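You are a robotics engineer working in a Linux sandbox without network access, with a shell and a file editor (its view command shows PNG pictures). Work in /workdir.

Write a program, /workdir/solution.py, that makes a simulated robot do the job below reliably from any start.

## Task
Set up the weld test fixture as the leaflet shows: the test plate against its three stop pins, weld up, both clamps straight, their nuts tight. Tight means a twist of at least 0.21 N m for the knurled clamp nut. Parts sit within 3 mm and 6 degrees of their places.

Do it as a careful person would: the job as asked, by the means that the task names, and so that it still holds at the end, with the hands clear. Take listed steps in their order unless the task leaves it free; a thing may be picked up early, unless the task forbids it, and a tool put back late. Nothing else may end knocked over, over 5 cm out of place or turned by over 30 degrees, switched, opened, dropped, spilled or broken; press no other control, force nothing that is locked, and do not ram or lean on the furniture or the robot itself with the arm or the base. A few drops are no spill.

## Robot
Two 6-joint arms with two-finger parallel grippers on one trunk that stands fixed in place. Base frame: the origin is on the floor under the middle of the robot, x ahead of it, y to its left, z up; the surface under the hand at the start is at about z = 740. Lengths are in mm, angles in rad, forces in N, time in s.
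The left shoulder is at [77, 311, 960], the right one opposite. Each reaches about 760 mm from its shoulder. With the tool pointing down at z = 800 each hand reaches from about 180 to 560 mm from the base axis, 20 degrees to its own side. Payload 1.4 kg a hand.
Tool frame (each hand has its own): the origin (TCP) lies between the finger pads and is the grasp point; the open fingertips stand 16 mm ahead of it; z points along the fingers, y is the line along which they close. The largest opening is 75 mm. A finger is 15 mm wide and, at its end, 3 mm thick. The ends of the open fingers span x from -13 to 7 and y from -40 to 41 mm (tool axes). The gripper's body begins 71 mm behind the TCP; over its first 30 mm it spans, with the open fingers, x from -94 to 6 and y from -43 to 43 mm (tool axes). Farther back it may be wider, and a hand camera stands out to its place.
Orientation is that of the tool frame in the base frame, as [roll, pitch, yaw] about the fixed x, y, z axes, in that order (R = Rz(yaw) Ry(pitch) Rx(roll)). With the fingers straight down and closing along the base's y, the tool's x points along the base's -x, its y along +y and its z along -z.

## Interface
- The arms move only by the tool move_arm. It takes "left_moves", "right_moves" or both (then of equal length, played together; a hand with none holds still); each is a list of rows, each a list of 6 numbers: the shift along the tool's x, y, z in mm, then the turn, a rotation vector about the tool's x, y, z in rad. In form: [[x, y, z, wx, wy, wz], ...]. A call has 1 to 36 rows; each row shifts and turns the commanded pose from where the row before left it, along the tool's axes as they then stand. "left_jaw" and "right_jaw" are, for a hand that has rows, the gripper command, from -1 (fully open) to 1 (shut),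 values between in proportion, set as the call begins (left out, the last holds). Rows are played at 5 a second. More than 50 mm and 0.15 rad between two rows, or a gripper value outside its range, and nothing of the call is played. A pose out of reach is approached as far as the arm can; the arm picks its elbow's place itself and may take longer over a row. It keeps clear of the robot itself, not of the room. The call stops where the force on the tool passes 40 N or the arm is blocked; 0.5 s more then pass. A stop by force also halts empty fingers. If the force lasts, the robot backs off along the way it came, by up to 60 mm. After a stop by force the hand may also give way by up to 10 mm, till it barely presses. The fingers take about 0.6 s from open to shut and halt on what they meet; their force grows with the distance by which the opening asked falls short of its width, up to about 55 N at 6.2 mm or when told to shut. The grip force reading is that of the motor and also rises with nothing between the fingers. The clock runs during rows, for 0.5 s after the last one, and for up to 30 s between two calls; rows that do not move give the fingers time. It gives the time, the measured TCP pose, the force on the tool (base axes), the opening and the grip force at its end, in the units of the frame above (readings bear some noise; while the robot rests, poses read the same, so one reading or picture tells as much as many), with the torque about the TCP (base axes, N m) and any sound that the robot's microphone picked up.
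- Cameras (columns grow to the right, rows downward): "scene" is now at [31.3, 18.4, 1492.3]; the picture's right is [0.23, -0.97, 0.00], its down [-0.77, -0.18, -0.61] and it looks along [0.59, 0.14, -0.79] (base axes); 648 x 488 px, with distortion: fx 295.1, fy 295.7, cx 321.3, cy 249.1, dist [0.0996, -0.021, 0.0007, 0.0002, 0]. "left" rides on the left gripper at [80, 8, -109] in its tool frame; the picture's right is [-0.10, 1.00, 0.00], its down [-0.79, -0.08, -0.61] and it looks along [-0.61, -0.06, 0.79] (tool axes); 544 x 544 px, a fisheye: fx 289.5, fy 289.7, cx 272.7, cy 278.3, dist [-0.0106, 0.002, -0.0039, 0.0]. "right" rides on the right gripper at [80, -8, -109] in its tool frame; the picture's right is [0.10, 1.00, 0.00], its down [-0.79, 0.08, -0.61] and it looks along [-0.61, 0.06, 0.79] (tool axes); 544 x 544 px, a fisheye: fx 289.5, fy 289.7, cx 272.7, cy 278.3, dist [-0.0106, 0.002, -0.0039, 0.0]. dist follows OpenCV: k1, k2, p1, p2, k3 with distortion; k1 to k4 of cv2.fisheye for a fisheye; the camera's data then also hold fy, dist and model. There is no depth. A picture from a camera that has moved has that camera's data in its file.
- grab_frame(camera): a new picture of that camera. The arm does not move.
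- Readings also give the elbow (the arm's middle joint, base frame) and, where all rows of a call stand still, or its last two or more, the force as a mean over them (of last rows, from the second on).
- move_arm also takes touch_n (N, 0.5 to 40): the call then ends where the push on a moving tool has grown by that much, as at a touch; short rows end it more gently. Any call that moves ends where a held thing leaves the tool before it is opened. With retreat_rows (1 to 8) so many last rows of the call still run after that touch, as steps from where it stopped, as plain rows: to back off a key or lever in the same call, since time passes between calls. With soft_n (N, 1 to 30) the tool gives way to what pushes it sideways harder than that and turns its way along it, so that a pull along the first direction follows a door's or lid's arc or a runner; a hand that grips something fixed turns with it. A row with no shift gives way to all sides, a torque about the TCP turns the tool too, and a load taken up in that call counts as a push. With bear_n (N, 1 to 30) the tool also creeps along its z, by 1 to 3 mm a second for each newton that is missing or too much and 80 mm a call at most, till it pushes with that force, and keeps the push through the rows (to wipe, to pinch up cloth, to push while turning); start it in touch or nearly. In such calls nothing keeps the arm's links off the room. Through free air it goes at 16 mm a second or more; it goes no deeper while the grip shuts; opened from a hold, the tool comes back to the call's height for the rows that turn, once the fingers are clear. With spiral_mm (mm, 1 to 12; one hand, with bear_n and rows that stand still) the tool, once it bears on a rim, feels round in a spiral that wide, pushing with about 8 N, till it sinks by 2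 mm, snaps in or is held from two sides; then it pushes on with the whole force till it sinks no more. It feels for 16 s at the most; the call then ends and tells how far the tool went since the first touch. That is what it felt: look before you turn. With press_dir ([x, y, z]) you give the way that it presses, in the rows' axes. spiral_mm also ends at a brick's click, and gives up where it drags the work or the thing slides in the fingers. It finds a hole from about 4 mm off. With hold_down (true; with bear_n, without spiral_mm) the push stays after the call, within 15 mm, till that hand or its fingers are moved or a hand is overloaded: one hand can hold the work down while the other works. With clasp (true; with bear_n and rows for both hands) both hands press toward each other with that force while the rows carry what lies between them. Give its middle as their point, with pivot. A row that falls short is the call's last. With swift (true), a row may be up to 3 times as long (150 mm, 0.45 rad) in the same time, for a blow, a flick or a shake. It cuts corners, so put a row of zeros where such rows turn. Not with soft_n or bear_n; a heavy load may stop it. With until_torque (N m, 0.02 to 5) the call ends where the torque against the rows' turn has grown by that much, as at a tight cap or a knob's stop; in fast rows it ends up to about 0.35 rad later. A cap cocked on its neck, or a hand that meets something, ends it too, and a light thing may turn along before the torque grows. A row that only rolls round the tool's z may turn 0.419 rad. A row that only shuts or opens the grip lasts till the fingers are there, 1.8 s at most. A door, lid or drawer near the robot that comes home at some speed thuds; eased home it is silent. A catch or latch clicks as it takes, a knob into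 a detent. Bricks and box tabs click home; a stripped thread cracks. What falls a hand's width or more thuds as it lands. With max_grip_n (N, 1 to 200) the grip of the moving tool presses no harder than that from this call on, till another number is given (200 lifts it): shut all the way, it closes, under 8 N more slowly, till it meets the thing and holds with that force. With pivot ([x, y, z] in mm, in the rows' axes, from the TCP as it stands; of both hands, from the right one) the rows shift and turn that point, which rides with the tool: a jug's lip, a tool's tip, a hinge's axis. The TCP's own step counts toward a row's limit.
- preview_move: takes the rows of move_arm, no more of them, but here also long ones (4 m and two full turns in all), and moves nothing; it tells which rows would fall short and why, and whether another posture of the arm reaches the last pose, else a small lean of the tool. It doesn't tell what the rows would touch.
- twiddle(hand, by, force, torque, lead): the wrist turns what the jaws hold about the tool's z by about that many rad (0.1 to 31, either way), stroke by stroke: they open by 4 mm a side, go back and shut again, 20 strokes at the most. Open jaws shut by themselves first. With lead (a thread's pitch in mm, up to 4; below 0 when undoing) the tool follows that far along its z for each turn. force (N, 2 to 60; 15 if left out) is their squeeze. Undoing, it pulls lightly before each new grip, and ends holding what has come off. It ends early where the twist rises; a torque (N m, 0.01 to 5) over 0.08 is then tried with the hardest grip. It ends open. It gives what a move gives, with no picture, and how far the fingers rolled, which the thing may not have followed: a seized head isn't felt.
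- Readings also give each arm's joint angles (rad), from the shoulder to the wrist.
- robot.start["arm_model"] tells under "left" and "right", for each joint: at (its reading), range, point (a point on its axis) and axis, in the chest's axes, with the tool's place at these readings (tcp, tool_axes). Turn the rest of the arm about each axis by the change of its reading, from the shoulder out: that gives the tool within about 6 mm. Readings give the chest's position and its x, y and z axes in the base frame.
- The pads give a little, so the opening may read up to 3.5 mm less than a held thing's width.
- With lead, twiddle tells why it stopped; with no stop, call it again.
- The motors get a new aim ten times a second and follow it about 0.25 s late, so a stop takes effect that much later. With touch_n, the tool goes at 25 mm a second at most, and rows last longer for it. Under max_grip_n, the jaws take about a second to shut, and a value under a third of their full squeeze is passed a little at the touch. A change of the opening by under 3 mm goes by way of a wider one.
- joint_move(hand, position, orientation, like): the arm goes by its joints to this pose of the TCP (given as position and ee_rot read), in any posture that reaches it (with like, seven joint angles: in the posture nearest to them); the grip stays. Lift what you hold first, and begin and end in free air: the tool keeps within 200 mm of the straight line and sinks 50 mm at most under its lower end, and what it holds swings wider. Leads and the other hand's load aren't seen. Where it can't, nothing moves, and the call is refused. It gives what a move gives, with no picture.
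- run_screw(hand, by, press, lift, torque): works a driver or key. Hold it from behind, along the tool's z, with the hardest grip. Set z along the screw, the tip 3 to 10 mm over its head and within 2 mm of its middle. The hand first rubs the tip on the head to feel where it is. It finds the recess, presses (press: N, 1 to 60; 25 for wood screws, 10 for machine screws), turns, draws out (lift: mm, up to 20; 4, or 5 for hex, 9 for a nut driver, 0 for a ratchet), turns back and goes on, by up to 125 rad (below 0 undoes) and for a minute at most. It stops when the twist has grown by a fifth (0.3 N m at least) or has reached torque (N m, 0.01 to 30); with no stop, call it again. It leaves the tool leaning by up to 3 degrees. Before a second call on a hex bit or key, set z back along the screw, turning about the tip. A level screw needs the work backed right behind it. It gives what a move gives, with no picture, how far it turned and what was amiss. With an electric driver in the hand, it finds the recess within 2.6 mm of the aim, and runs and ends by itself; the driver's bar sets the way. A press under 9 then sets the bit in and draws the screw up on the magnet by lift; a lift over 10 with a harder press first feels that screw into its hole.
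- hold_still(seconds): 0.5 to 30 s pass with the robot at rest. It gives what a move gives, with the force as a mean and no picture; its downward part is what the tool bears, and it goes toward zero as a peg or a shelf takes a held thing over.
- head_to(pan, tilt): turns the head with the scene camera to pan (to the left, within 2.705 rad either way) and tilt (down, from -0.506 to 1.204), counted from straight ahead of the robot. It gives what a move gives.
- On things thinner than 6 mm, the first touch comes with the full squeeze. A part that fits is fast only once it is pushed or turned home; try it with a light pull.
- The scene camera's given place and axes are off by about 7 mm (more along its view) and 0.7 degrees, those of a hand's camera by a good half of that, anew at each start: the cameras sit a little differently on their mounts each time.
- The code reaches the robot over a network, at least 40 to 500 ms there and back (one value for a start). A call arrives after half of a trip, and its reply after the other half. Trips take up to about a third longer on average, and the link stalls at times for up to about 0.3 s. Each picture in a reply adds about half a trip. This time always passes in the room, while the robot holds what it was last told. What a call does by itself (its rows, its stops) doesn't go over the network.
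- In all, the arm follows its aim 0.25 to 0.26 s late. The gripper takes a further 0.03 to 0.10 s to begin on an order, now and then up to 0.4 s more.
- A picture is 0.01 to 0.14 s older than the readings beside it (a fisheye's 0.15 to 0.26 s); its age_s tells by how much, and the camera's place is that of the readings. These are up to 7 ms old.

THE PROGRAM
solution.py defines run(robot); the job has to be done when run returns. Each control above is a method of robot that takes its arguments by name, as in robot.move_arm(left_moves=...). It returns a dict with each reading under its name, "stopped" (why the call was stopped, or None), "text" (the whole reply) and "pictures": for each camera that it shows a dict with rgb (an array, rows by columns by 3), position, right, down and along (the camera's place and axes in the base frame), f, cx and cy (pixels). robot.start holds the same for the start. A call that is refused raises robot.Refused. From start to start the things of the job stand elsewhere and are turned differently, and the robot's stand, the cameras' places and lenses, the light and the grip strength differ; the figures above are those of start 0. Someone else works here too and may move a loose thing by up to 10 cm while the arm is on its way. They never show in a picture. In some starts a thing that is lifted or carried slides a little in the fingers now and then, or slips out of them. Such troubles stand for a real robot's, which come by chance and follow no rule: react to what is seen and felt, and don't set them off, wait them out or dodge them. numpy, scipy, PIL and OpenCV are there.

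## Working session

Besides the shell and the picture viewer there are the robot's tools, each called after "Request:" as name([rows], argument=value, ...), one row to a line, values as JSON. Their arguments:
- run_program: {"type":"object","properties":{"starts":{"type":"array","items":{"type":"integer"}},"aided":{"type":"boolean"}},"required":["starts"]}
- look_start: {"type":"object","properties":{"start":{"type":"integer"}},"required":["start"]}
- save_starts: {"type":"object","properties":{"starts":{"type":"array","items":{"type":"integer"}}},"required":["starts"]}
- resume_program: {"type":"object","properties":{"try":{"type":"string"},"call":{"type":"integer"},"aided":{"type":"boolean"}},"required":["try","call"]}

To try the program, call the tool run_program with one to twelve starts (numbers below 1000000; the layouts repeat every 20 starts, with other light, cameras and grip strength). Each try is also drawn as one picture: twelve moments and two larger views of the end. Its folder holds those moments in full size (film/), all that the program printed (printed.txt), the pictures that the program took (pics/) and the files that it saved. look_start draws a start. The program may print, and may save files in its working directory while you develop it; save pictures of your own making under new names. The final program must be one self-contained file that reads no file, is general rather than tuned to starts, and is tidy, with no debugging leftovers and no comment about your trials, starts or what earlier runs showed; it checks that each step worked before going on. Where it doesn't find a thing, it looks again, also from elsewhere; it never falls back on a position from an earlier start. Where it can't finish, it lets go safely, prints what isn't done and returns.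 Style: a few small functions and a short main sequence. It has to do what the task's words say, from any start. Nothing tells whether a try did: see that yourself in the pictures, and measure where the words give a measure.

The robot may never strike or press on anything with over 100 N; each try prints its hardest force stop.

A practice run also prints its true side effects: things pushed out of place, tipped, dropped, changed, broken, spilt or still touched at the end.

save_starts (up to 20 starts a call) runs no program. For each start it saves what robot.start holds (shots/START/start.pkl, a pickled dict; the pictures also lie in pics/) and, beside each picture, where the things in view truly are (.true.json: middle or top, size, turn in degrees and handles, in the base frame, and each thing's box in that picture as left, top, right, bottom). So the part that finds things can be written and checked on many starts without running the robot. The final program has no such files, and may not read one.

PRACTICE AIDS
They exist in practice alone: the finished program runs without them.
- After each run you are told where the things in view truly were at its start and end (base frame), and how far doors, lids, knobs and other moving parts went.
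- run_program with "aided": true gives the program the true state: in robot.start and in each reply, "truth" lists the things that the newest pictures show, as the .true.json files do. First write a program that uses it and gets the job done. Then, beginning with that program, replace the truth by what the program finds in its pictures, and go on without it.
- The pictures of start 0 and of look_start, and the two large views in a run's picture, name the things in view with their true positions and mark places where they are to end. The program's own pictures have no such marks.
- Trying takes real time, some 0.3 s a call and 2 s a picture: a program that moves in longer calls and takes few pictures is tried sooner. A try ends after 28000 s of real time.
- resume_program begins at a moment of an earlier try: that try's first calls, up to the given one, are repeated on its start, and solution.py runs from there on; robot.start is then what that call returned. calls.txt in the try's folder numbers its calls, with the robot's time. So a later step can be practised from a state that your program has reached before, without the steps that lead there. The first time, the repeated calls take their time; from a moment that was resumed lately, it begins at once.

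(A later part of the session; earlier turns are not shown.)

```bash
cd /workdir && cat dev/head.py dev/replay.py dev/sub.py dev/pics.py lg; ls runs; ls runs/010_start1 | head -40; nproc; free -g
```

```text
# ---- development harness
import pickle as _pickle, time as _time, os as _os, traceback as _tb
np.set_printoptions(suppress=True, precision=1, linewidth=200)
U6 = np.array([1, 1, 1, 57.3, 57.3, 57.3])
_D = dict(n=0, log=None, cell=None)
def note(*a):
    if _D['log'] is None: _D['log'] = open(_D.get('logname', 'log.txt'), 'w')
    print(_D['n'], *a, file=_D['log'], flush=True)
def tw(A, B):
    "world shift and turn (deg) from A to B"
    return np.r_[B[:3, 3] - A[:3, 3], rotvec(B[:3, :3] @ A[:3, :3].T) * 57.3]
def fitted(fit, views, bodies, of_camera): pass
class _Rec:
    def __init__(s, robot):
        s.r, s.start, s.Refused, s.f = robot, robot.start, robot.Refused, open('replies.pkl', 'wb')
        s.dump('start', {}, robot.start)
    def dump(s, name, k, reply):
        if isinstance(reply, dict):
            reply = dict(reply, pictures={c: dict(p, rgb=None) for c, p in reply.get('pictures', {}).items()})
        _pickle.dump((name, k, reply), s.f); s.f.flush()
    def __getattr__(s, name):
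        def call(**k):
            _D['n'] += 1
            try: reply = getattr(s.r, name)(**k)
            except s.Refused as e:
                s.dump(name, k, str(e)); note('REFUSED', name, e); raise
            s.dump(name, k, reply)
            if reply.get('stopped'): note('STOPPED', reply['stopped'])
            for l in reply.get('text', '').split('\n'):
                if 'sound' in l.lower() or 'heard' in l.lower(): note('SOUND', l)
            return reply
        return call
class _P(_pickle.Pickler):
    def persistent_id(s, o):
        if type(o).__name__ in ('_Rec', 'Replay'): return ('robot',)
        if isinstance(o, type) and globals().get(o.__name__) is o and o.__name__ != 'Rotation': return ('class', o.__name__)
        if isinstance(o, Solid): return ('solid',)
def checkpoint(cell, tag, **extra):
    note('CHECKPOINT', tag)
    if not _D.get('replay'):
        with open('cp%04d.pkl' % _D['n'], 'wb') as f: _P(f).dump((cell, extra))
def restore(robot, data):
    import io, base64
    class U(_pickle.Unpickler):
        def persistent_load(s, k): return robot if k[0] == 'robot' else globals()[k[1]] if k[0] == 'class' else None
    cell, extra = U(io.BytesIO(base64.b64decode(data))).load()
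    for b in cell.things: b.solids, b.patches = map(list, SHAPES[b.kind])
    return cell, extra
def ht(T):
    "pinch point, heading and tilt of a tool pose"
    return '%s h%.0f t%.0f' % (apply(T, PINCH).round().astype(int), np.arctan2(T[1, 2], T[0, 2]) * 57.3, np.arccos(-.99999 * T[2, 2]) * 57.3)
TEST = False
"""Replays a run offline.  replay.py RUN [cur] [from to] : draws the fits between those calls into tmp/a.png"""
import sys,glob,pickle,cv2,numpy as np,os
sys.path.insert(0,'/workdir')
def records(d):
    R=[]
    with open(d+'/replies.pkl','rb') as f:
        while True:
            try: R.append(pickle.load(f))
            except EOFError: return R
class End(BaseException): pass
class Replay:
    class Refused(Exception): pass
    def __init__(s,d,g,stop=1e9):
        s.R=records(d); s.d=d; s.i=0; s.g=g; s.stop=stop; s.start=s.R[0][2]
        s.pics=sorted(glob.glob(d+'/pics/*.png'),key=lambda p:int(os.path.basename(p).split('_')[0]))
        for c,p in s.start['pictures'].items(): p['rgb']=s.pic(c)
    def pic(s,c):
        p=next(p for p in s.pics if p.endswith(c+'.png')); s.pics.remove(p); return cv2.imread(p)[...,::-1].copy()
    def __getattr__(s,name):
        def call(**k):
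            s.i+=1; s.g['_D']['n']+=1
            if s.i>=len(s.R) or s.g['_D']['n']>s.stop: raise End
            n,k0,r=s.R[s.i]
            if n!=name or set(k)!=set(k0): print('DIVERGED at',s.g['_D']['n'],name,n); raise End
            if isinstance(r,str): raise s.Refused(r)
            for c,p in r['pictures'].items(): p['rgb']=s.pic(c)
            return r
        return call
def rundir(r): return glob.glob(f'/workdir/runs/{r}')[0] if glob.glob(f'/workdir/runs/{r}') else glob.glob(f'/workdir/runs/{r}*')[0]
def replay(run,stop=1e9,hook=None,source=None):
    d=rundir(run); g={'__name__':'sol'}; exec(source or open(d+'/solution.py').read(),g)
    g['_D'].update(replay=True,logname='/workdir/tmp/replay.log')
    if hook: hook(g)
    try: g['_run'](Replay(d,g,stop))
    except (End,Exception) as e:
        tb=e.__traceback__; g['frames']={}
        while tb: g['frames'][tb.tb_frame.f_code.co_name]=tb.tb_frame.f_locals; tb=tb.tb_next
    return g
def draw(view,e,agree,size=320):
    lo,hi=e.pixels.min(0),e.pixels.max(0); c=(lo+hi)/2; w=max((hi-lo).max()*1.3,70); sc=size/w
    M=np.array([[sc,0,size/2-c[0]*sc],[0,sc,size/2-c[1]*sc]]); im=cv2.warpAffine((view.rgb.clip(0)/255)**.75*255,M,(size,size),flags=cv2.INTER_CUBIC).clip(0,255).astype(np.uint8)
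    for p,a in zip(e.pixels,agree): cv2.circle(im,tuple(np.round((M@np.r_[p,1])*16).astype(int)),18,(0,255,0) if a else (255,0,0),-1,cv2.LINE_AA,4)
    return np.ascontiguousarray(im[::-1,::-1] if view.fisheye else im)
def sheet(ims,cols=4):
    while len(ims)%cols: ims.append(ims[0]*0)
    cv2.imwrite('/workdir/tmp/a.png',np.vstack([np.hstack(ims[i:i+cols]) for i in range(0,len(ims),cols)])[...,::-1])
if __name__=='__main__':
    a=sys.argv[2:]; lo,hi=int(a[0]),int(a[1]); ims=[]
    def hook(g):
        def fitted(fit,views,bodies,cam):
            if g['_D']['n']>=lo and (cam==('cam' in a) or 'all' in a) and hasattr(fit,'sets'):
                k=0
                for e in fit.sets:
                    if len(e.pixels): im=draw(e.view,e,fit.agree[k:k+len(e.pixels)]); cv2.putText(im,'%d %.2f'%(g['_D']['n'],fit.share),(5,20),0,.6,(255,255,0),2); ims.append(im)
                    k+=len(e.pixels)
        g['fitted']=fitted
    replay(sys.argv[1],hi,hook); sheet(ims[:16])
def sub(f,a,b):
    f='/workdir/src/'+f if '/' not in f else f
    s=open(f).read(); assert s.count(a)==1,(f,a,s.count(a)); open(f,'w').write(s.replace(a,b))
def between(f,a,b,new):
    "replace from the start of a up to the start of b"
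    f='/workdir/src/'+f if '/' not in f else f
    s=open(f).read(); assert s.count(a)==1,(f,a,s.count(a)); i=s.index(a); j=s.index(b,i+len(a)) if b else len(s); open(f,'w').write(s[:i]+new+s[j:])
"""pics.py RUN:call[:x:y:w] ... -> tmp/a.png (picture taken at that call)"""
import sys; sys.path.insert(0,'/workdir/dev')
from replay import *
import re
def picture(run,call):
    d=rundir(run); R=records(d); m=re.search(r'_D\["n0"\]=(\d+)',open(d+'/solution.py').read()); n0=int(m[1]) if m else 0
    pics=sorted(glob.glob(d+'/pics/*.png'),key=lambda p:int(os.path.basename(p).split('_')[0]))
    for i,(n,k,r) in enumerate(R,n0):
        for c in (r['pictures'] if isinstance(r,dict) else ()):
            p=next(p for p in pics if p.endswith(c+'.png')); pics.remove(p)
            if i>=call: return p,c
if __name__=='__main__':
    ims=[]
    for a in sys.argv[1:]:
        a=a.split(':'); p,c=picture(a[0],int(a[1])); im=cv2.imread(p)[...,::-1]
        if c!='scene': im=im[::-1,::-1]
        x,y,w=map(int,a[2:]) if len(a)>2 else (im.shape[1]//2,im.shape[0]//2,min(im.shape[:2]))
        sc=500/w; im=cv2.warpAffine(np.ascontiguousarray(im),np.array([[sc,0,250-x*sc],[0,sc,250-y*sc]]),(500,500),flags=cv2.INTER_CUBIC); im=((im/255)**.75*255).astype(np.uint8)
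        cv2.putText(im,':'.join(a[:2]),(5,20),0,.6,(255,255,0),2); ims.append(im)
    sheet(ims,3)
#!/bin/bash
# lg RUN from to [extra grep -v patterns]
awk -v a=$2 -v b=$3 '$1+0>=a && $1+0<=b' runs/$1/log.txt | grep -v -E "${4:-travel|watch| look|find nut|MOVED nut|presence|short|CHECKP}" | cut -c1-170
002_start1
003_start0
004_start0
004_start13
004_start2
004_start9
005_start2
006_start0
006_start2
006_start9
007_start0
008_start0
008_start13
008_start2
008_start9
009_start0
009_start13
009_start2
009_start9
010_start1
010_start15
010_start19
010_start3
010_start4
010_start5
010_start6
010_start7
calls.txt
cp0065.pkl
cp0092.pkl
cp0121.pkl
cp0156.pkl
cp0186.pkl
cp0212.pkl
cp0241.pkl
cp0275.pkl
cp0315.pkl
film
film.png
log.txt
pics
printed.txt
replies.pkl
solution.py
2
               total        used        free      shared  buff/cache   available
Mem:               3           0           3           0           0           3
Swap:              0           0           0
```

View /workdir/start0/pics/000_scene.png

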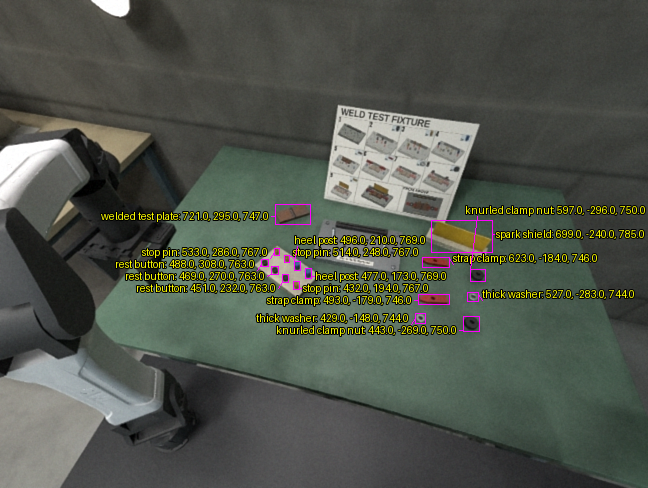

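```bash
cd /workdir && for r in 010_start1 010_start3 010_start15 010_start6; do echo == $r; a=$(grep -m1 "STEP plate" runs/$r/log.txt | cut -d' ' -f1); ./lg $r $a $((a+75)) | head -34; done
```

```text
== 010_start1
315   refit post 0.69/58 [ 0.8 -0.7  0.2  0.  -0.  -0. ] [562.  201.5 762.2]
315   RESULT post [ 0.8 -0.7  0.2  0.  -0.  -0. ]
315 STEP plate [ 0.  0. 14.]
315   drag 3.97729874720068 [0 0 4] h18 t39
321   refit plate 0.81/122 [ 1.7 -1.1 -0.3  0.   0.   0.1] [616.6 358.1 739.7]
324   refit plate 0.77/103 [-0.4 -0.6  0.   0.   0.  -0.2] [616.3 357.5 739.7]
326   at grasp [-0.2 -0.4  1.5 -0.  -0.2  0. ] [0.4 0.4 1.7]
327   closed [ 0.6  0.2  1.   0.1 -0.4  0.1] [7.1 2.7 1.9] 49.6
331   plan plate left take 0.8 on 1.3 direct 2.1 from [574 353 745] h-36 t37 to [557  93 780] h-90 t36 True
334   refit plate 0.41/66 [ 6.2 -4.8  0.1 -0.  -0.  17.4] [580.1 348.2 740.9]
334 TROUBLE the plate is not where it was ['do_step', 'set_plate', 'bring', 'grip']
351   refit plate 0.84/131 [ 8.6 -1.7 -2.8 -0.   0.  17.2] [582.5 351.3 738. ]
351   plan plate left take 1.1 on 1.3 direct 2.4 from [582 351 742] h-19 t37 to [557  93 780] h-90 t36 True
354   refit plate 0.75/101 [-0.6 -0.2  1.3  0.  -0.   0.4] [581.9 351.1 739.3]
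357   refit plate 0.18/23 [ 4.1 -3.3  3.  -0.  -0.  -0. ] [586.  347.8 742.3]
357 TROUBLE the plate is not where it was ['do_step', 'set_plate', 'bring', 'grip']
375   refit plate 0.00/0 [ 0.9 -0.3  2.1  0.  -0.  -1.8] [582.8 350.8 741.4]
378   refit plate 0.15/23 [ 0.5  1.7 -1.1 -0.   0.   0.4] [560.9  97.9 774.9]
378   find plate [('0.68', array([637., 278.]))]
381   find plate [('0.65', array([637., 277.])), ('0.39', array([642., 275.]))]
384   FOUND [636.8 276.7 740. ] [-0. -0.  1.]
384   plan plate left take 0.9 on 1.3 direct 2.2 from [637 277 744] h-19 t36 to [557  93 780] h-90 t36 True
387   refit plate 0.62/97 [ 0.4  0.7  0.3 -0.  -0.  -0.2] [637.2 277.5 740.3]
390   refit plate 0.79/106 [ 0.5 -0.6 -1.   0.   0.   0.3] [637.6 276.9 739.2]
== 010_start3
291   refit post 0.88/74 [ 0.8 -0.7  0.1  0.   0.  -0. ] [550.9 144.3 762.1]
291   RESULT post [ 0.8 -0.7  0.1  0.   0.  -0. ]
291 STEP plate [ 0.  0. 14.]
291   plan plate left take 1.2 on 1.3 direct 2.5 from [635 336 744] h-49 t48 to [549  36 781] h-89 t48 True
295   refit plate 0.75/99 [ 1.3  5.4 -0.2  0.   0.   0.7] [635.8 341.2 739.8]
298   refit plate 0.79/91 [0.1 0.1 0.2 0.  0.  0.2] [636.  341.3 740. ]
302   at grasp [ 1.3 -0.1  0.2 -0.1 -0.  -0.2] [ 0.  -0.7  1.6]
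303   closed [ 1.  -0.7  0.2 -0.4 -0.   0.1] [-0.9  0.   0.1] 49.7
304   plate goal [ -3.4  -3.1   0.    0.   -0.  180. ]
311   measure plate 1.5 0.53/65 [ 0.4  0.8  1.4  0.6  0.1 -0. ]
311   measure plate 5 0.54/65 [ 0.4  0.7  1.5  0.6  0.1 -0. ]
311   measure plate 12 0.55/67 [ 0.4  0.7  1.5  0.6  0.1 -0. ]
313   set down [-1.6 -1.6  3.6 -0.7  0.6  0.4] [9.9 0.2 3.1]
318   refit plate 0.34/58 [ 1.3  2.6 -0.  -0.   0.  -0.2] [550.7  38.5 776. ]
318 TROUBLE the plate is not where it was ['do_step', 'seat_plate', 'inspect']
331   refit plate 0.49/76 [ 5.   1.6  1.3 -0.   0.   6.6] [554.4  37.6 777.3]
334   refit plate 0.46/72 [-5.2 -2.2  1.8 -0.   0.   7.1] [547.6  36.9 777.8]
334   find plate [('0.33', array([566.,  27.])), ('0.34', array([566.,  32.]))]
340   find plate [('0.36', array([565.,  59.])), ('0.46', array([566.,  59.]))]
346   FOUND [565.7  59.5 762. ] [0. 0. 1.]
346   plan plate right take 6.2 on 2.2 direct 8.4 from [566  59 766] h87 t51 to [549  36 783] h84 t52 True
352   refit plate 0.18/8 [-6.6  9.8  0.2 -0.   0.   1.6] [559.2  69.3 762.2]
352 TROUBLE the plate is not where it was ['do_step', 'set_plate', 'bring', 'grip']
362   refit plate 0.23/29 [-3.  -0.6  2.3  0.  -0.   1.2] [562.8  58.9 764.3]
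365   refit plate 0.47/72 [-4.9 -2.3  1.5  0.   0.   7. ] [547.9  36.7 777.5]
365   find plate [('0.33', array([564.,  27.])), ('0.30', array([564.,  32.]))]
== 010_start15
310   refit post 0.87/75 [ 0.4 -0.9  0.1  0.   0.   0. ] [569.  109.1 762.1]
310   RESULT post [ 0.4 -0.9  0.1  0.   0.   0. ]
310 STEP plate [ 0.  0. 14.]
310   drag 3.7553236983678113 [0 0 4] h18 t48
316   refit plate 0.86/123 [ 0.8  0.4 -0.2  0.   0.  -0.1] [643.3 223.3 739.8]
319   refit plate 0.77/95 [ 0.4 -0.9 -0.  -0.  -0.   0. ] [643.6 222.3 739.7]
323   at grasp [ 1.   0.1 -0.4  0.1 -0.1  0. ] [1.2 0.5 1.4]
324   closed [ 1.4  0.1 -0.2  0.1 -0.3 -0.1] [-6.5  0.3  0.8] 49.8
328   plan plate left take 0.8 on 1.1 direct 1.9 from [600 228 745] h-42 t43 to [565   1 781] h-87 t42 True
331   refit plate 0.84/115 [ 5.2 -1.5 -0.8  0.   0.  17.4] [605.6 226.8 739.5]
334   refit plate 0.84/106 [ 0.7 -0.8 -0.  -0.   0.  -0. ] [606.3 226.  739.5]
338   at grasp [-0.5 -0.8  0.6 -0.2 -0.1 -0.2] [-0.2 -0.1  0.8]
339   closed [-0.5 -0.8  0.4 -0.2 -0.1 -0.2] [-0.9  0.   1.9] 49.6
340   plate goal [ -3.5  -3.    0.8  -4.7   0.  180. ]
345   measure plate 1.5 0.56/74 [-0.6  0.7  0.3  0.5  0.5  0.1]
345   measure plate 5 0.55/73 [-0.4  0.8  0.4  1.2  0.3 -0.4]
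345   measure plate 12 0.53/70 [-0.6  0.8  0.4  0.9  0.1 -0.2]
347   set down [-4.4  1.8  2.9  0.4  1.9  1. ] [-9.4  3.9  6.3]
352   refit plate 0.29/66 [-0.3  2.9  0.   0.  -0.   1.5] [564.4   3.9 776. ]
352 TROUBLE the plate is not where it was ['do_step', 'seat_plate', 'inspect']
364   refit plate 0.35/54 [-1.   1.9  1.8 -0.   0.   4.3] [563.8   2.9 777.8]
367   refit plate 0.39/60 [-3.5 -0.4  3.   0.   0.   2.5] [564.8   3.6 779. ]
367   find plate [('0.34', array([582., -11.])), ('0.32', array([582.,  -4.]))]
370   find plate [('0.35', array([580.,  -8.])), ('0.25', array([580.,   3.]))]
373   FOUND [579.5  -8.1 762. ] [-0.  0.  1.]
373   drag 2.8697729443967885 [0 0 4] h168 t39
379   refit plate 0.11/11 [-9.8 27.1  1.2 -0.  -0.  -8.7] [569.7  19.  763.2]
379 TROUBLE the plate is not where it was ['do_step', 'set_plate', 'bring', 'drag_nearer', 'grip']
== 010_start6
282   refit post 0.92/79 [ 0.6 -0.8  0.1 -0.   0.   0. ] [568.4 115.9 762.1]
282   RESULT post [ 0.6 -0.8  0.1 -0.   0.   0. ]
282 STEP plate [ 0.  0. 14.]
282   drag 18.9622894213554 [ 4 -3  6] h-30 t18
288   refit plate 0.86/119 [ 2.3 -2.4 -1.7 -0.  -0.   0.6] [655.6 223.2 738.3]
291   refit plate 0.89/137 [-1.6 -1.1  0.3 -0.   0.  -0.1] [654.1 222.1 738.6]
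295   at grasp [ 4.  -1.4  2.5 -0.3 -0.9 -0.1] [-6.4  2.7  1.7]
296   closed [ 3.5 -0.4  2.9  0.  -1.1 -0.1] [ 4.8 -1.7  2.7] 49.8
299   drag 9.286113538959992 [0 0 5] h-30 t39
303   refit plate 0.33/41 [ -3.9   9.9  -0.1  -0.    0.  -28.3] [643.2 212.4 741.2]
303 TROUBLE the plate is not where it was ['do_step', 'set_plate', 'bring', 'drag_nearer', 'grip']
313   refit plate 0.12/17 [-2.7  8.9 -0.4 -0.  -0.  -2.2] [644.3 211.4 741. ]
317   refit plate 0.13/20 [ 0.2 -1.4 -0.2  0.  -0.  -1.8] [569.    9.4 775.8]
317   find plate [('0.68', array([652., 212.])), ('0.67', array([652., 212.]))]
320   find plate [('0.69', array([652., 212.])), ('0.68', array([652., 212.]))]
323   FOUND [652.3 212.  740. ] [0. 0. 1.]
323   plan plate left take 2.6 on 1.0 direct 3.7 from [645 205 745] h43 t39 to [565  18 781] h-86 t39 True
328   refit plate 0.88/115 [ 2.2  0.9 -0.4 -0.   0.   0.1] [654.5 213.  739.6]
331   refit plate 0.81/101 [ 0.4  1.2 -0.3  0.   0.   0.1] [654.9 214.2 739.3]
335   at grasp [-1.5  0.3 -0.9  0.   0.   0.3] [ 5.3 -2.5  1.9]
336   closed [-0.8  0.7 -0.9  0.1  0.1  0.5] [ 6.2 -2.   1.6] 49.6
337   plate goal [ -3.5  -3.    0.8  -4.7  -0.  180. ]
342   measure plate 1.5 0.58/86 [ 1.4 -0.1  0.1 -0.1 -0.  -0. ]
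342   measure plate 5 0.58/87 [ 1.4 -0.1  0.1 -0.1 -0.   0. ]
342   measure plate 12 0.58/86 [ 1.4 -0.1  0.1 -0.1 -0.   0. ]
344   set down [-1.  -0.8 -1.2 -0.3  0.5  0.6] [ 4.7 -1.3 -0.3]
349   refit plate 0.76/177 [-3.5 -1.1 -0.   0.  -0.   0.5] [561.8   6.6 776. ]
349   gaps [7.1 7.6 4.5] [-7.  -4.2 -0.   0.  -0.   0.5]
349   push plate right 10.8 mm cost 0.7 [-10  -2  -5] h19 t45
```

```bash
cd /workdir && grep -H -E "STOPPED|TROUBLE|SOUND|FOUND" runs/009*/log.txt runs/010*/log.txt | sed 's/runs\///; s/\/log.txt//' | grep -v "torque grew" | cut -c1-150 | head -90
```

```text
009_start13:310 STOPPED stopped in row 9 (right hand): the force on the tool passed its limit at 43 N (the readings are from after the stop); the comm
009_start9:426 STOPPED stopped in row 11 (left hand): the force on the tool passed its limit at 40 N (the readings are from after the stop); the comma
010_start1:334 TROUBLE the plate is not where it was ['do_step', 'set_plate', 'bring', 'grip']
010_start1:357 TROUBLE the plate is not where it was ['do_step', 'set_plate', 'bring', 'grip']
010_start1:384   FOUND [636.8 276.7 740. ] [-0. -0.  1.]
010_start1:408 TROUBLE the plate is not where it was ['do_step', 'seat_plate', 'inspect']
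010_start1:436   FOUND [570.2  90.1 762. ] [-0.  0.  1.]
010_start1:439 TROUBLE the plate is not where it was ['do_step', 'set_plate', 'bring', 'grip']
010_start15:352 TROUBLE the plate is not where it was ['do_step', 'seat_plate', 'inspect']
010_start15:373   FOUND [579.5  -8.1 762. ] [-0.  0.  1.]
010_start15:379 TROUBLE the plate is not where it was ['do_step', 'set_plate', 'bring', 'drag_nearer', 'grip']
010_start15:398   FOUND [579.3  -8.5 762. ] [-0.  0.  1.]
010_start15:404 TROUBLE the plate is not where it was ['do_step', 'set_plate', 'bring', 'drag_nearer', 'grip']
010_start15:425   FOUND [579.6  -8.3 762. ] [-0.  0.  1.]
010_start15:431 TROUBLE the plate is not where it was ['do_step', 'set_plate', 'bring', 'drag_nearer', 'grip']
010_start19:335 TROUBLE the plate is not where it was ['do_step', 'set_plate', 'bring', 'grip']
010_start19:356   FOUND [607.  290.2 740. ] [ 0. -0.  1.]
010_start19:359 TROUBLE the plate is not where it was ['do_step', 'set_plate', 'bring', 'grip']
010_start19:413   FOUND [665.5 284.8 740. ] [-0.  0.  1.]
010_start3:318 TROUBLE the plate is not where it was ['do_step', 'seat_plate', 'inspect']
010_start3:346   FOUND [565.7  59.5 762. ] [0. 0. 1.]
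010_start3:352 TROUBLE the plate is not where it was ['do_step', 'set_plate', 'bring', 'grip']
010_start3:377   FOUND [566.9  59.7 762. ] [-0.  0.  1.]
010_start3:383 TROUBLE the plate is not where it was ['do_step', 'set_plate', 'bring', 'grip']
010_start3:385 STOPPED stopped in row 6 (right hand): the force on the tool passed its limit at 40 N (the readings are from after the stop); the comma
010_start3:410   FOUND [565.3  59.2 762. ] [0. 0. 1.]
010_start3:416 TROUBLE the plate is not where it was ['do_step', 'set_plate', 'bring', 'grip']
010_start4:214 TROUBLE the pin has shifted in the fingers ['do_step', 'set_round', 'mate', 'hover', 'measure']
010_start4:241   FOUND [416.9   2.5 740. ] [0. 0. 1.]
010_start4:245 TROUBLE the pin is not where it was ['do_step', 'set_round', 'bring', 'grip']
010_start4:301 STOPPED stopped in row 8 (left hand): the held thing left the tool; the commanded pose is now the measured one
010_start4:301 TROUBLE the post is not where it was ['do_step', 'set_round', 'mate', 'hover', 'travel', 'follow', 'move', 'play']
010_start4:320   FOUND [514.2 262.4 771.9] [-0.4 -0.9 -0. ]
010_start4:642 TROUBLE the washer is not where it was ['do_step', 'set_round', 'bring', 'grip']
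010_start4:670   FOUND [ 552.5 -269.3  740. ] [0. 0. 1.]
010_start4:784 STOPPED stopped in row 15 (left hand): the held thing left the tool; the commanded pose is now the measured one
010_start4:886 STOPPED stopped in row 20 (right hand): the held thing left the tool; the commanded pose is now the measured one
010_start4:910 STOPPED stopped in row 8 (right hand): the held thing left the tool; the commanded pose is now the measured one
010_start4:910 TROUBLE the shield is not where it was ['do_step', 'set_shield', 'hover', 'travel', 'follow', 'move', 'play']
010_start4:952   FOUND [ 662.7 -329.2  748. ] [ 0. -0.  1.]
010_start4:955 TROUBLE the shield is not where it was ['do_step', 'set_shield', 'take_shield', 'grip']
010_start4:964 TROUBLE the shield is not where it was ['do_step', 'set_shield', 'take_shield', 'grip']
010_start4:1017 STOPPED stopped (left hand): the force on the tool passed its limit at 40 N (the readings are from after the stop); the commanded pose
010_start4:1025 TROUBLE the shield is not to be found ['do_step', 'recover', 'find_again']
010_start5:134 STOPPED stopped in row 12 (left hand): the held thing left the tool; the commanded pose is now the measured one
010_start5:134 SOUND heard: thud
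010_start5:134 TROUBLE the button is not where it was ['do_step', 'set_round', 'mate', 'hover', 'travel', 'follow', 'move', 'play']
010_start5:154   FOUND [489.  305.7 754. ] [-0.  0. -1.]
010_start5:202 STOPPED stopped in row 3 (right hand): the held thing left the tool; the commanded pose is now the measured one
010_start5:202 TROUBLE the button is not where it was ['do_step', 'set_round', 'mate', 'hover', 'travel', 'follow', 'move', 'play']
010_start5:272 TROUBLE the button is not to be found ['do_step', 'recover', 'find_again']
010_start5:327   FOUND [776.2 147.2 775. ] [-0.2  1.   0. ]
010_start5:327 TROUBLE the button is out of reach ['do_step', 'set_round', 'bring', 'drag_nearer']
010_start6:303 TROUBLE the plate is not where it was ['do_step', 'set_plate', 'bring', 'drag_nearer', 'grip']
010_start6:323   FOUND [652.3 212.  740. ] [0. 0. 1.]
010_start6:487 TROUBLE the clamp is not where it was ['do_step', 'set_clamp', 'bring', 'grip']
010_start6:513   FOUND [ 323.6 -123.1  740. ] [ 0. -0.  1.]
010_start7:315 TROUBLE the plate is not where it was ['do_step', 'set_plate', 'bring', 'grip']
010_start7:335   FOUND [648.3 235.5 740. ] [ 0. -0.  1.]
010_start7:464 TROUBLE the clamp is not where it was ['do_step', 'set_clamp', 'bring', 'grip']
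010_start7:488   FOUND [ 436.4 -111.8  740. ] [-0. -0.  1.]
010_start7:805 TROUBLE the shield is not where it was ['do_step', 'set_shield', 'take_shield', 'grip']
```

```bash
cd /workdir && ./lg 010_start5 120 335 "watch| look|presence|short|CHECKP|travel" | head -90; tail -20 runs/010_start5/printed.txt
```

```text
121   refit button 0.89/64 [ 0.6 -0.4 -0.1  0.   0.  -0. ] [569.4  67.8 761.9]
121   RESULT button [ 0.6 -0.4 -0.1  0.   0.  -0. ]
121 STEP button [12.  0.  0.]
121   plan button left take 0.4 on 0.4 direct 0.9 from [394 290 765] h-3 t36 to [589 108 767] h-17 t36 True
125   refit rack 0.84/360 [-2.7  2.   1.6  0.  -0.   0.1] [412.4 267.8 761.3]
125   refit button 0.80/35 [-0.2 -0.  -0.   0.   0.   0. ] [390.7 292.4 761.3]
128   refit rack 0.87/305 [ 0.1 -0.1  0.1  0.  -0.  -0.3] [412.5 267.8 761.4]
128   refit button 0.85/35 [ 0.3 -0.  -0.   0.   0.  -0. ] [391.3 292.5 761.4]
131   at grasp [ 0.7  0.1  0.7 -0.2 -0.1  0.1] [0.2 0.3 2. ]
132   closed [ 0.8  0.   0.8 -0.3 -0.1  0.2] [-0.7 -0.4  0.4] 16.5
134 STOPPED stopped in row 12 (left hand): the held thing left the tool; the commanded pose is now the measured one
134 SOUND heard: thud
141   find nut [('0.21', array([ 385., -140.])), ('0.18', array([ 528., -292.])), ('-0.03', array([ 546., -591.]))]
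141   MOVED nut [-0.   0.  -0.   0.   0.   0.1]
141   find nut [('0.18', array([ 528., -292.])), ('-0.03', array([ 546., -591.])), ('-0.03', array([ 545., -573.]))]
141   MOVED nut [ 0.6  0.  -0.   0.  -0.   0.1]
145   refit button 0.27/12 [-2.2 -3.1 -0.5 -0.  -0.  -0. ] [523.6 199.9 851.3]
148   refit button 0.11/4 [ 2.5  2.7  0.8  0.   0.  -0. ] [591.9 111.2 762.8]
148   find button [('0.29', array([490., 306.])), ('0.29', array([490., 306.])), ('-0.03', array([557., 194.])), ('-0.11', array([564.,  64.]))]
151   find button [('0.36', array([489., 306.])), ('0.32', array([489., 306.])), ('0.33', array([489., 306.])), ('-0.09', array([629., 151.]))]
154   FOUND [489.  305.7 754. ] [-0.  0. -1.]
154   plan button left take 0.9 on 31.8 direct inf from [485 306 745] h-6 t9 to [337 -37 745] h-48 t9 False
158   refit button 0.83/41 [ 1.3 -0.9 -1.   0.  -0.  -1.7] [490.3 304.9 753. ]
161   refit button 0.79/43 [ 1.2 -0.6 -1.   0.   0.  -0.4] [491.5 304.2 751.9]
163   at grasp [ 0.3 -0.2  0.4 -0.  -0.2  0.2] [-0.4 -0.9  1.6]
164   closed [-0.2 -0.1 -0.1  0.   0.2  0.3] [-3.9  0.9  0.2] 16.5
168   set down [-0.5  0.1 -1.2  0.1  0.2 -0. ] [-1.8  2.4  1. ]
170   plan button right take 7.9 on 21.1 direct inf from [340 -40 745] h-72 t33 to [339 -31 749] h96 t57 False
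176   refit button 0.94/25 [-2.4  6.2  0.5 -0.   0.   0. ] [337.6 -33.8 754.5]
179   refit button 0.87/31 [ 0.1  0.2 -0.2  0.   0.  -0. ] [337.7 -33.6 754.3]
183   at grasp [ 0.3 -0.9  3.7 -0.5  0.   0. ] [-2.  -2.   4.7]
184   closed [-0.4 -2.1  3.8 -0.8  0.2  0.1] [-1.   0.9  2. ] 16.5
188   set down [0.3 1.  0.3 0.2 0.1 0.1] [-2.2 -1.   4.2]
190   plan button right take 2.3 on 1.0 direct 3.3 from [339 -35 749] h-84 t30 to [589 108 767] h1 t60 True
194   refit button 0.68/30 [-1.5 -2.9  0.5 -0.  -0.  -0.7] [338.5 -42.9 749.6]
197   refit button 0.66/31 [-0.1  0.1  0.3 -0.   0.   0.2] [338.4 -42.8 749.8]
199   at grasp [-0.   0.4  1.1  0.1  0.2  0.1] [-2.2 -5.4  1.4]
200   closed [-0.2 -0.2  0.9  0.   0.2  0.1] [-1.1 -2.2  1. ] 16.5
202 STOPPED stopped in row 3 (right hand): the held thing left the tool; the commanded pose is now the measured one
209   find nut [('0.19', array([ 385., -140.])), ('0.14', array([ 528., -292.])), ('-0.03', array([ 546., -589.]))]
209   MOVED nut [ 0.1  0.2  0.   0.  -0.   0. ]
209   find nut [('0.14', array([ 528., -292.])), ('-0.03', array([ 546., -589.])), ('-0.02', array([ 545., -576.]))]
211   find nut [('0.17', array([ 528., -292.]))]
211   MOVED nut [-0.2  0.1  0.  -0.   0.  -0. ]
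216   refit button 0.09/4 [-0.1  2.4 -1.6 -0.  -0.  -0.1] [335.6 -44.1 782.1]
219   refit button 0.09/3 [ 2.8  2.1  1.1  0.   0.  -0. ] [592.2 110.6 763.1]
219   find button [('0.10', array([339., -36.])), ('0.10', array([339., -36.])), ('0.10', array([339., -36.])), ('-0.06', array([ 511., -273.]))]
222   find button [('0.08', array([339., -36.])), ('0.08', array([339., -36.])), ('0.08', array([339., -36.])), ('0.08', array([339., -36.]))]
222   find button [('0.01', array([641.,  48.])), ('-0.03', array([642.,  79.])), ('-0.05', array([643.,  94.])), ('-0.07', array([563.,  74.]))]
225   find button [('0.02', array([336., -33.])), ('0.02', array([336., -33.])), ('-0.03', array([ 546., -600.]))]
227   find button [('-0.00', array([336., -33.])), ('-0.05', array([ 532., -558.])), ('-0.05', array([ 532., -558.]))]
229   find button [('0.04', array([336., -33.])), ('-0.03', array([ 539., -563.]))]
233   find button [('0.08', array([ 399., -552.])), ('0.04', array([ 387., -552.])), ('0.04', array([ 434., -552.])), ('0.03', array([ 377., -552.]))]
236   find button [('-0.01', array([ 716., -550.]))]
239   find button [('0.12', array([338., -31.])), ('0.12', array([338., -31.])), ('-0.10', array([524., 194.])), ('-0.22', array([ 461., -142.]))]
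242   find button [('0.08', array([339., -36.])), ('0.08', array([339., -36.])), ('0.08', array([339., -36.])), ('-0.05', array([ 510., -272.]))]
246   find button [('0.17', array([335., -31.])), ('0.18', array([335., -31.]))]
250   find button [('0.10', array([339., -36.])), ('0.10', array([339., -36.])), ('0.10', array([339., -36.])), ('-0.02', array([ 510., -273.]))]
253   find button [('0.06', array([565., 245.])), ('0.06', array([558., 247.])), ('0.02', array([454., 203.])), ('0.03', array([342., -35.]))]
256   find button [('0.06', array([491., 174.]))]
259   find button [('0.18', array([685.,  23.])), ('0.14', array([347., -41.]))]
263   find button [('-0.01', array([643.,  88.])), ('-0.03', array([638.,  97.])), ('-0.02', array([643.,  72.])), ('-0.03', array([644.,  41.]))]
268   find button [('0.17', array([339., -35.])), ('-0.05', array([570.,  69.])), ('-0.07', array([537.,  -9.])), ('-0.26', array([396., 327.]))]
271   find button [('0.11', array([338., -36.])), ('0.11', array([338., -36.])), ('0.11', array([338., -36.]))]
272 TROUBLE the button is not to be found ['do_step', 'recover', 'find_again']
276   find nut [('0.24', array([ 385., -139.])), ('0.18', array([ 528., -292.])), ('-0.03', array([ 546., -588.]))]
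276   MOVED nut [-0.4  0.3  0.   0.   0.   0.2]
276   find nut [('0.18', array([ 528., -292.])), ('-0.03', array([ 546., -588.]))]
276   MOVED nut [-0.4  0.1 -0.   0.   0.  -0. ]
279   refit button 0.44/20 [-0.7 -0.7 -0.1  0.  -0.   0. ] [338.2 -35.5 739.9]
282   refit button 0.10/4 [ 2.3  3.   0.3 -0.  -0.  -0. ] [591.7 111.4 762.3]
282   find button [('0.10', array([338., -36.])), ('0.10', array([338., -36.])), ('0.10', array([338., -36.]))]
285   find button [('0.11', array([338., -36.])), ('0.11', array([338., -36.])), ('0.11', array([338., -36.]))]
285   find button [('0.02', array([641.,  48.])), ('-0.05', array([569.,  68.])), ('-0.07', array([564.,  73.])), ('-0.04', array([644.,  88.]))]
288   find button [('0.03', array([336., -33.])), ('0.03', array([336., -33.])), ('-0.06', array([ 546., -598.]))]
290   find button [('-0.01', array([336., -33.])), ('-0.07', array([ 531., -555.])), ('-0.06', array([ 531., -555.]))]
292   find button [('-0.05', array([336., -33.])), ('-0.03', array([ 541., -567.]))]
295   find button [('0.08', array([ 406., -552.])), ('0.05', array([ 392., -551.])), ('0.05', array([ 426., -551.]))]
298   find button [('0.10', array([ 336., -555.])), ('0.04', array([ 353., -553.]))]
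301   find button [('0.03', array([ 610., -591.])), ('-0.03', array([ 722., -551.])), ('-0.03', array([ 730., -546.]))]
304   find button [('0.10', array([338., -31.])), ('0.11', array([338., -31.])), ('-0.10', array([516., 200.])), ('-0.23', array([ 460., -141.]))]
307   find button [('0.11', array([338., -36.])), ('0.11', array([338., -36.])), ('0.11', array([338., -36.])), ('-0.20', array([558.,  69.]))]
311   find button [('0.20', array([336., -31.])), ('0.19', array([336., -31.]))]
315   find button [('0.09', array([338., -36.])), ('0.09', array([338., -36.])), ('0.10', array([338., -36.])), ('-0.07', array([ 511., -273.]))]
318   find button [('0.04', array([565., 245.])), ('0.03', array([564., 243.])), ('0.01', array([341., -35.]))]
321   find button [('0.21', array([586., 195.])), ('0.15', array([582., 202.])), ('0.20', array([587., 209.]))]
324   find button [('0.23', array([699., -37.])), ('0.23', array([762., 155.])), ('0.28', array([776., 147.])), ('0.23', array([720., -58.]))]
327   FOUND [776.2 147.2 775. ] [-0.2  1.   0. ]
327   drag inf [ 3 -2  9] h150 t180
327 TROUBLE the button is out of reach ['do_step', 'set_round', 'bring', 'drag_nearer']
Trying again: the button is not where it was.
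Trying again: the button is not where it was.
Trying again: the button is not to be found.
Trying again: the button is out of reach.
Stopped: the button could not be set. Not done: button, button, pin, pin, pin, post, post, plate, clamp, clamp, washer, washer, nut, nut, shield
```

```bash
cd /workdir && rm -f tmp/a.png && python3 dev/pics.py 010_start5:216 010_start5:222 010_start5:239 010_start5:222:272:300:160 010_start5:151:272:300:160 010_start5:225
```

```text
(no output)
```

View /workdir/tmp/a.png

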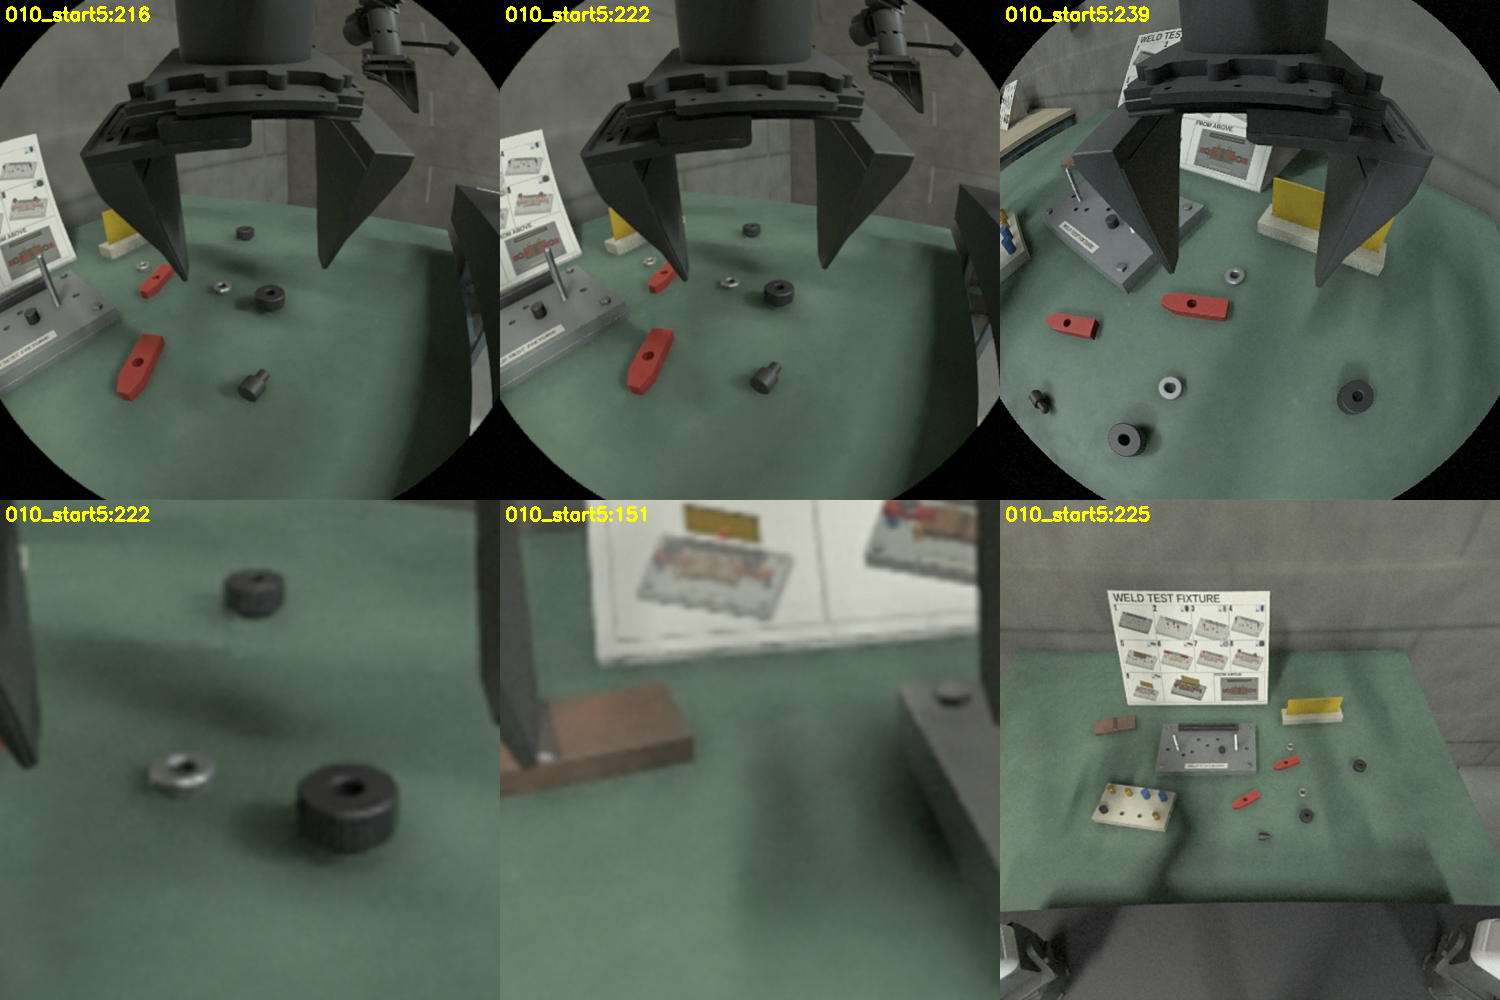

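```bash
cd /workdir && for r in 010_start4 010_start5; do echo == $r; grep -E "measure [a-z]+ (1.5|5|12) " runs/$r/log.txt | cut -c1-110; done; echo; for r in runs/009* runs/010*; do echo -n "$(basename $r): "; grep -E "measure [a-z]+ 1.5 " $r/log.txt | sed 's/.*\[//; s/\]//' | awk '{printf "%.0f ", $3}'; echo; done
```

```text
== 010_start4
72   measure button 1.5 0.92/49 [-0.5  0.5 -2.   0.1  0.1 -0. ]
100   measure button 1.5 0.99/47 [ 1.  -0.3  0.2 -0.   0.2 -0. ]
128   measure button 1.5 0.96/34 [ 0.8  0.1 -0.2 -0.2  2.3 -0. ]
158   measure pin 1.5 0.96/51 [-0.  -0.   0.2  0.4  0.4 -0. ]
186   measure pin 1.5 0.86/43 [ 0.2 -0.2  0.1 -0.5 -0.9 -0. ]
214   measure pin 1.5 0.34/19 [ 1.5 -0.3  1.7  0.1  0.5  0. ]
214   measure pin 5 0.34/19 [ 1.5 -0.3  1.8  0.3  0.7  0. ]
214   measure pin 12 0.34/19 [ 1.5 -0.3  1.8  0.6  0.9  0.2]
274   measure pin 1.5 0.90/50 [-0.2 -0.2  0.9 -0.4  0.6 -0. ]
356   measure post 1.5 0.92/53 [-1.6 -0.5 -3.7  0.  -0.4  0. ]
386   measure post 1.5 0.91/59 [-0.3  0.6 -0.1  0.1  0.1 -0. ]
429   measure plate 1.5 0.63/92 [ 0.6  1.1  0.2  0.8  0.8 -0.2]
429   measure plate 5 0.64/93 [ 0.6  1.2  0.2  0.8  1.3 -0.2]
429   measure plate 12 0.64/93 [ 0.6  1.2  0.2  0.8  1.4 -0.2]
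491   measure clamp 1.5 0.80/86 [-2.  -2.8  0.4 -0.5  0.3 -0. ]
539   measure clamp 1.5 0.77/70 [ 0.  -0.2  0.1 -0.5 -0.  -0.2]
624   measure washer 1.5 0.83/63 [ 0.7 -0.5 -0.8  0.6  0.9 -0. ]
687   measure washer 1.5 0.75/53 [-0.7 -0.8 -0.1 -0.9  1.4 -0. ]
716   measure nut 1.5 0.89/75 [ 0.   0.1 -0.6 -0.3  0.4  0. ]
813   measure nut 1.5 0.93/81 [ 0.2  0.1 -1.  -0.2  0.7 -0. ]
== 010_start5
80   measure button 1.5 0.84/32 [-1.3  1.9  1.4  0.2  0.2 -0. ]

009_start0: 0 -0 -0 -0 -1 0 -0 -2 1 0 -1 -1 -1 -1 -1 -2 
009_start13: 0 1 -0 -1 -0 -0 -0 0 -0 
009_start2: 2 -1 1 1 1 1 2 1 
009_start9: 1 0 0 1 -0 1 0 1 1 1 
010_start1: 2 1 2 1 0 1 1 2 1 
010_start15: 1 0 0 1 0 1 -0 0 0 
010_start19: 1 1 1 1 1 1 -4 1 1 -0 1 1 0 1 0 -4 
010_start3: 1 1 1 1 1 1 1 1 1 
010_start4: -2 0 -0 0 0 2 1 -4 -0 0 0 0 -1 -0 -1 -1 
010_start5: 1 
010_start6: 1 0 -1 0 1 -0 -0 -0 0 1 0 0 -0 -1 -2 -3 
010_start7: 2 -2 -0 1 1 1 1 1 -4 2 2 1 0 0 -1 3 
```

```bash
cd /workdir; for r in 009_start0 010_start4 010_start6 010_start7 010_start19; do echo == $r; grep -E "strokes|  stroke |STOPPED|after" runs/$r/log.txt | grep -B4 -A1 "after plate" | grep -v "^--" | cut -c1-120; done
```

```text
== 009_start0
== 010_start4
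780   stroke 15 h 0.6 19 [-1.2  5.2 -0.4  1.9 -0.2  0.8] 0.13 30.4
782   stroke 16 h 0.0 19 [-2.   7.1 -2.   2.4  0.6  2.8] 0.6 30.9
784 STOPPED stopped in row 15 (left hand): the held thing left the tool; the commanded pose is now the measured one
784   stroke 17 h 0.0 5 [-27.9   3.7  -5.5   1.1   5.6  -4. ] -0.07 0.0
793   after plate [0.6 2.  0.  0.  0.  0.2]
795   after clamp [ 0.7  0.2  0.  -0.  -0.   2.1]
880   stroke 17 h 0.5 17 [ 0.4  0.  -1.  -0.6  0.2  0.3] 0.05 30.4
884   stroke 18 h 0.0 17 [-0.5  1.  -1.3 -0.7  0.9  2.3] 0.6 30.9
886 STOPPED stopped in row 20 (right hand): the held thing left the tool; the commanded pose is now the measured one
886   stroke 19 h 0.0 12 [20.4  2.2  7.7 -0.1 -5.1 -3.2] -0.05 0.0
894   after plate [-0.3  2.3  0.   0.   0.   0.2]
896   after clamp [-0.7  0.7  0.   0.   0.   1. ]
== 010_start6
726   stroke 14 h 1.1 19 [ 1.4  0.5 -2.9  0.5  0.   0.4] 0.04 31.2
730   stroke 15 h 0.5 19 [ 1.5  1.7 -4.2  0.7 -0.1  1.2] 0.08 30.5
732   stroke 16 h 0.0 19 [ 1.5  2.3 -4.3  0.9  0.8  2.2] 0.65 31.1
734   stroke 17 h 0.0 19 [ 1.6  0.6 -4.1  0.6  0.7  2.4] 0.54 30.9
744   after plate [ 1.1  0.6 -0.  -0.   0.  -2.5]
746   after clamp [-0.3 -0.3  0.  -0.   0.  -1.1]
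833 STOPPED stopped in row 17 (right hand): the torque grew by the amount asked; the commanded pose is now the measured 
833   stroke 18 h -0.0 8 [ 2.2  2.4  3.9 -0.  -1.3  0.7] -0.07 30.2
835   stroke 19 h 0.0 17 [ 0.7  0.6  0.6 -0.3  0.3  1.3] 0.3 30.5
837   stroke 20 h 0.0 17 [-0.1  1.1  1.  -0.4  0.8  2.4] 0.59 30.9
846   after plate [ 0.7  0.5 -0.  -0.   0.  -2.9]
848   after clamp [0.3 0.2 0.  0.  0.  0.9]
== 010_start7
689   stroke 16 h 0.1 19 [ 0.  -1.6  4.3 -1.4  0.9  1.6] 0.71 30.2
691   stroke 17 h 0.0 19 [ 0.  -2.   5.4 -1.7  0.8  0.9] 0.38 30.2
695 STOPPED stopped in row 6 (left hand): the torque grew by the amount asked; the commanded pose is now the measured on
695   stroke 18 h -0.3 0 [ 1.3  2.2  5.2 -0.5 -0.  -0.8] -0.23 31.0
704   after plate [ 1.8 -0.5 -0.   0.   0.  -1.5]
706   after clamp [ 0.5  0.4 -0.  -0.   0.  -0.7]
783   stroke 14 h 1.2 19 [ 0.1 -0.1 -3.3 -0.   0.2  0.5] 0.09 30.9
787   stroke 15 h 0.6 19 [ 0.3 -1.2 -3.3  0.1  0.1  0.6] 0.07 31.0
789   stroke 16 h 0.1 19 [ 0.3 -0.2 -2.5 -0.6  0.9  2.3] 0.54 31.1
791   stroke 17 h 0.0 19 [ 1.2 -0.9 -5.1 -0.9  0.8  3.4] 0.81 30.8
799   after plate [ 1.2 -0.1 -0.   0.   0.  -1.7]
801   after clamp [ 0.2  0.8 -0.   0.   0.   1.8]
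== 010_start19
780   stroke 16 h 1.1 17 [ 1.3 -1.6  2.4 -0.2  0.   0.3] 0.1 31.3
782   stroke 17 h 0.6 17 [ 1.4 -0.7  2.7 -0.1  0.1  0.3] 0.14 30.8
786   stroke 18 h 0.0 17 [ 1.4 -1.   2.6 -0.2  1.   2.9] 0.64 30.6
788   stroke 19 h 0.0 17 [ 2.4 -2.2  3.7 -0.4  0.7  2. ] 0.79 30.4
797   after plate [0.9 2.1 0.  0.  0.  1.5]
799   after clamp [ 1.1 -0.4 -0.  -0.   0.  -0.3]
899   stroke 23 h 0.0 15 [ 0.7 -0.6  1.9 -0.4  0.1  1. ] 0.39 30.4
903   stroke 24 h -0.9 15 [ 0.1 -0.6  2.  -0.8 -0.1  1.1] 0.33 30.6
905   stroke 25 h 0.0 15 [-0.3  0.   1.  -0.5  0.3  1.5] 0.26 30.8
907   stroke 26 h 0.0 15 [-0.9  0.3  1.7 -0.8  0.1  1.5] 0.47 31.1
915   after plate [-0.1  2.   0.   0.   0.   0.9]
917   after clamp [-0.   0.2 -0.   0.   0.  -0.3]
```

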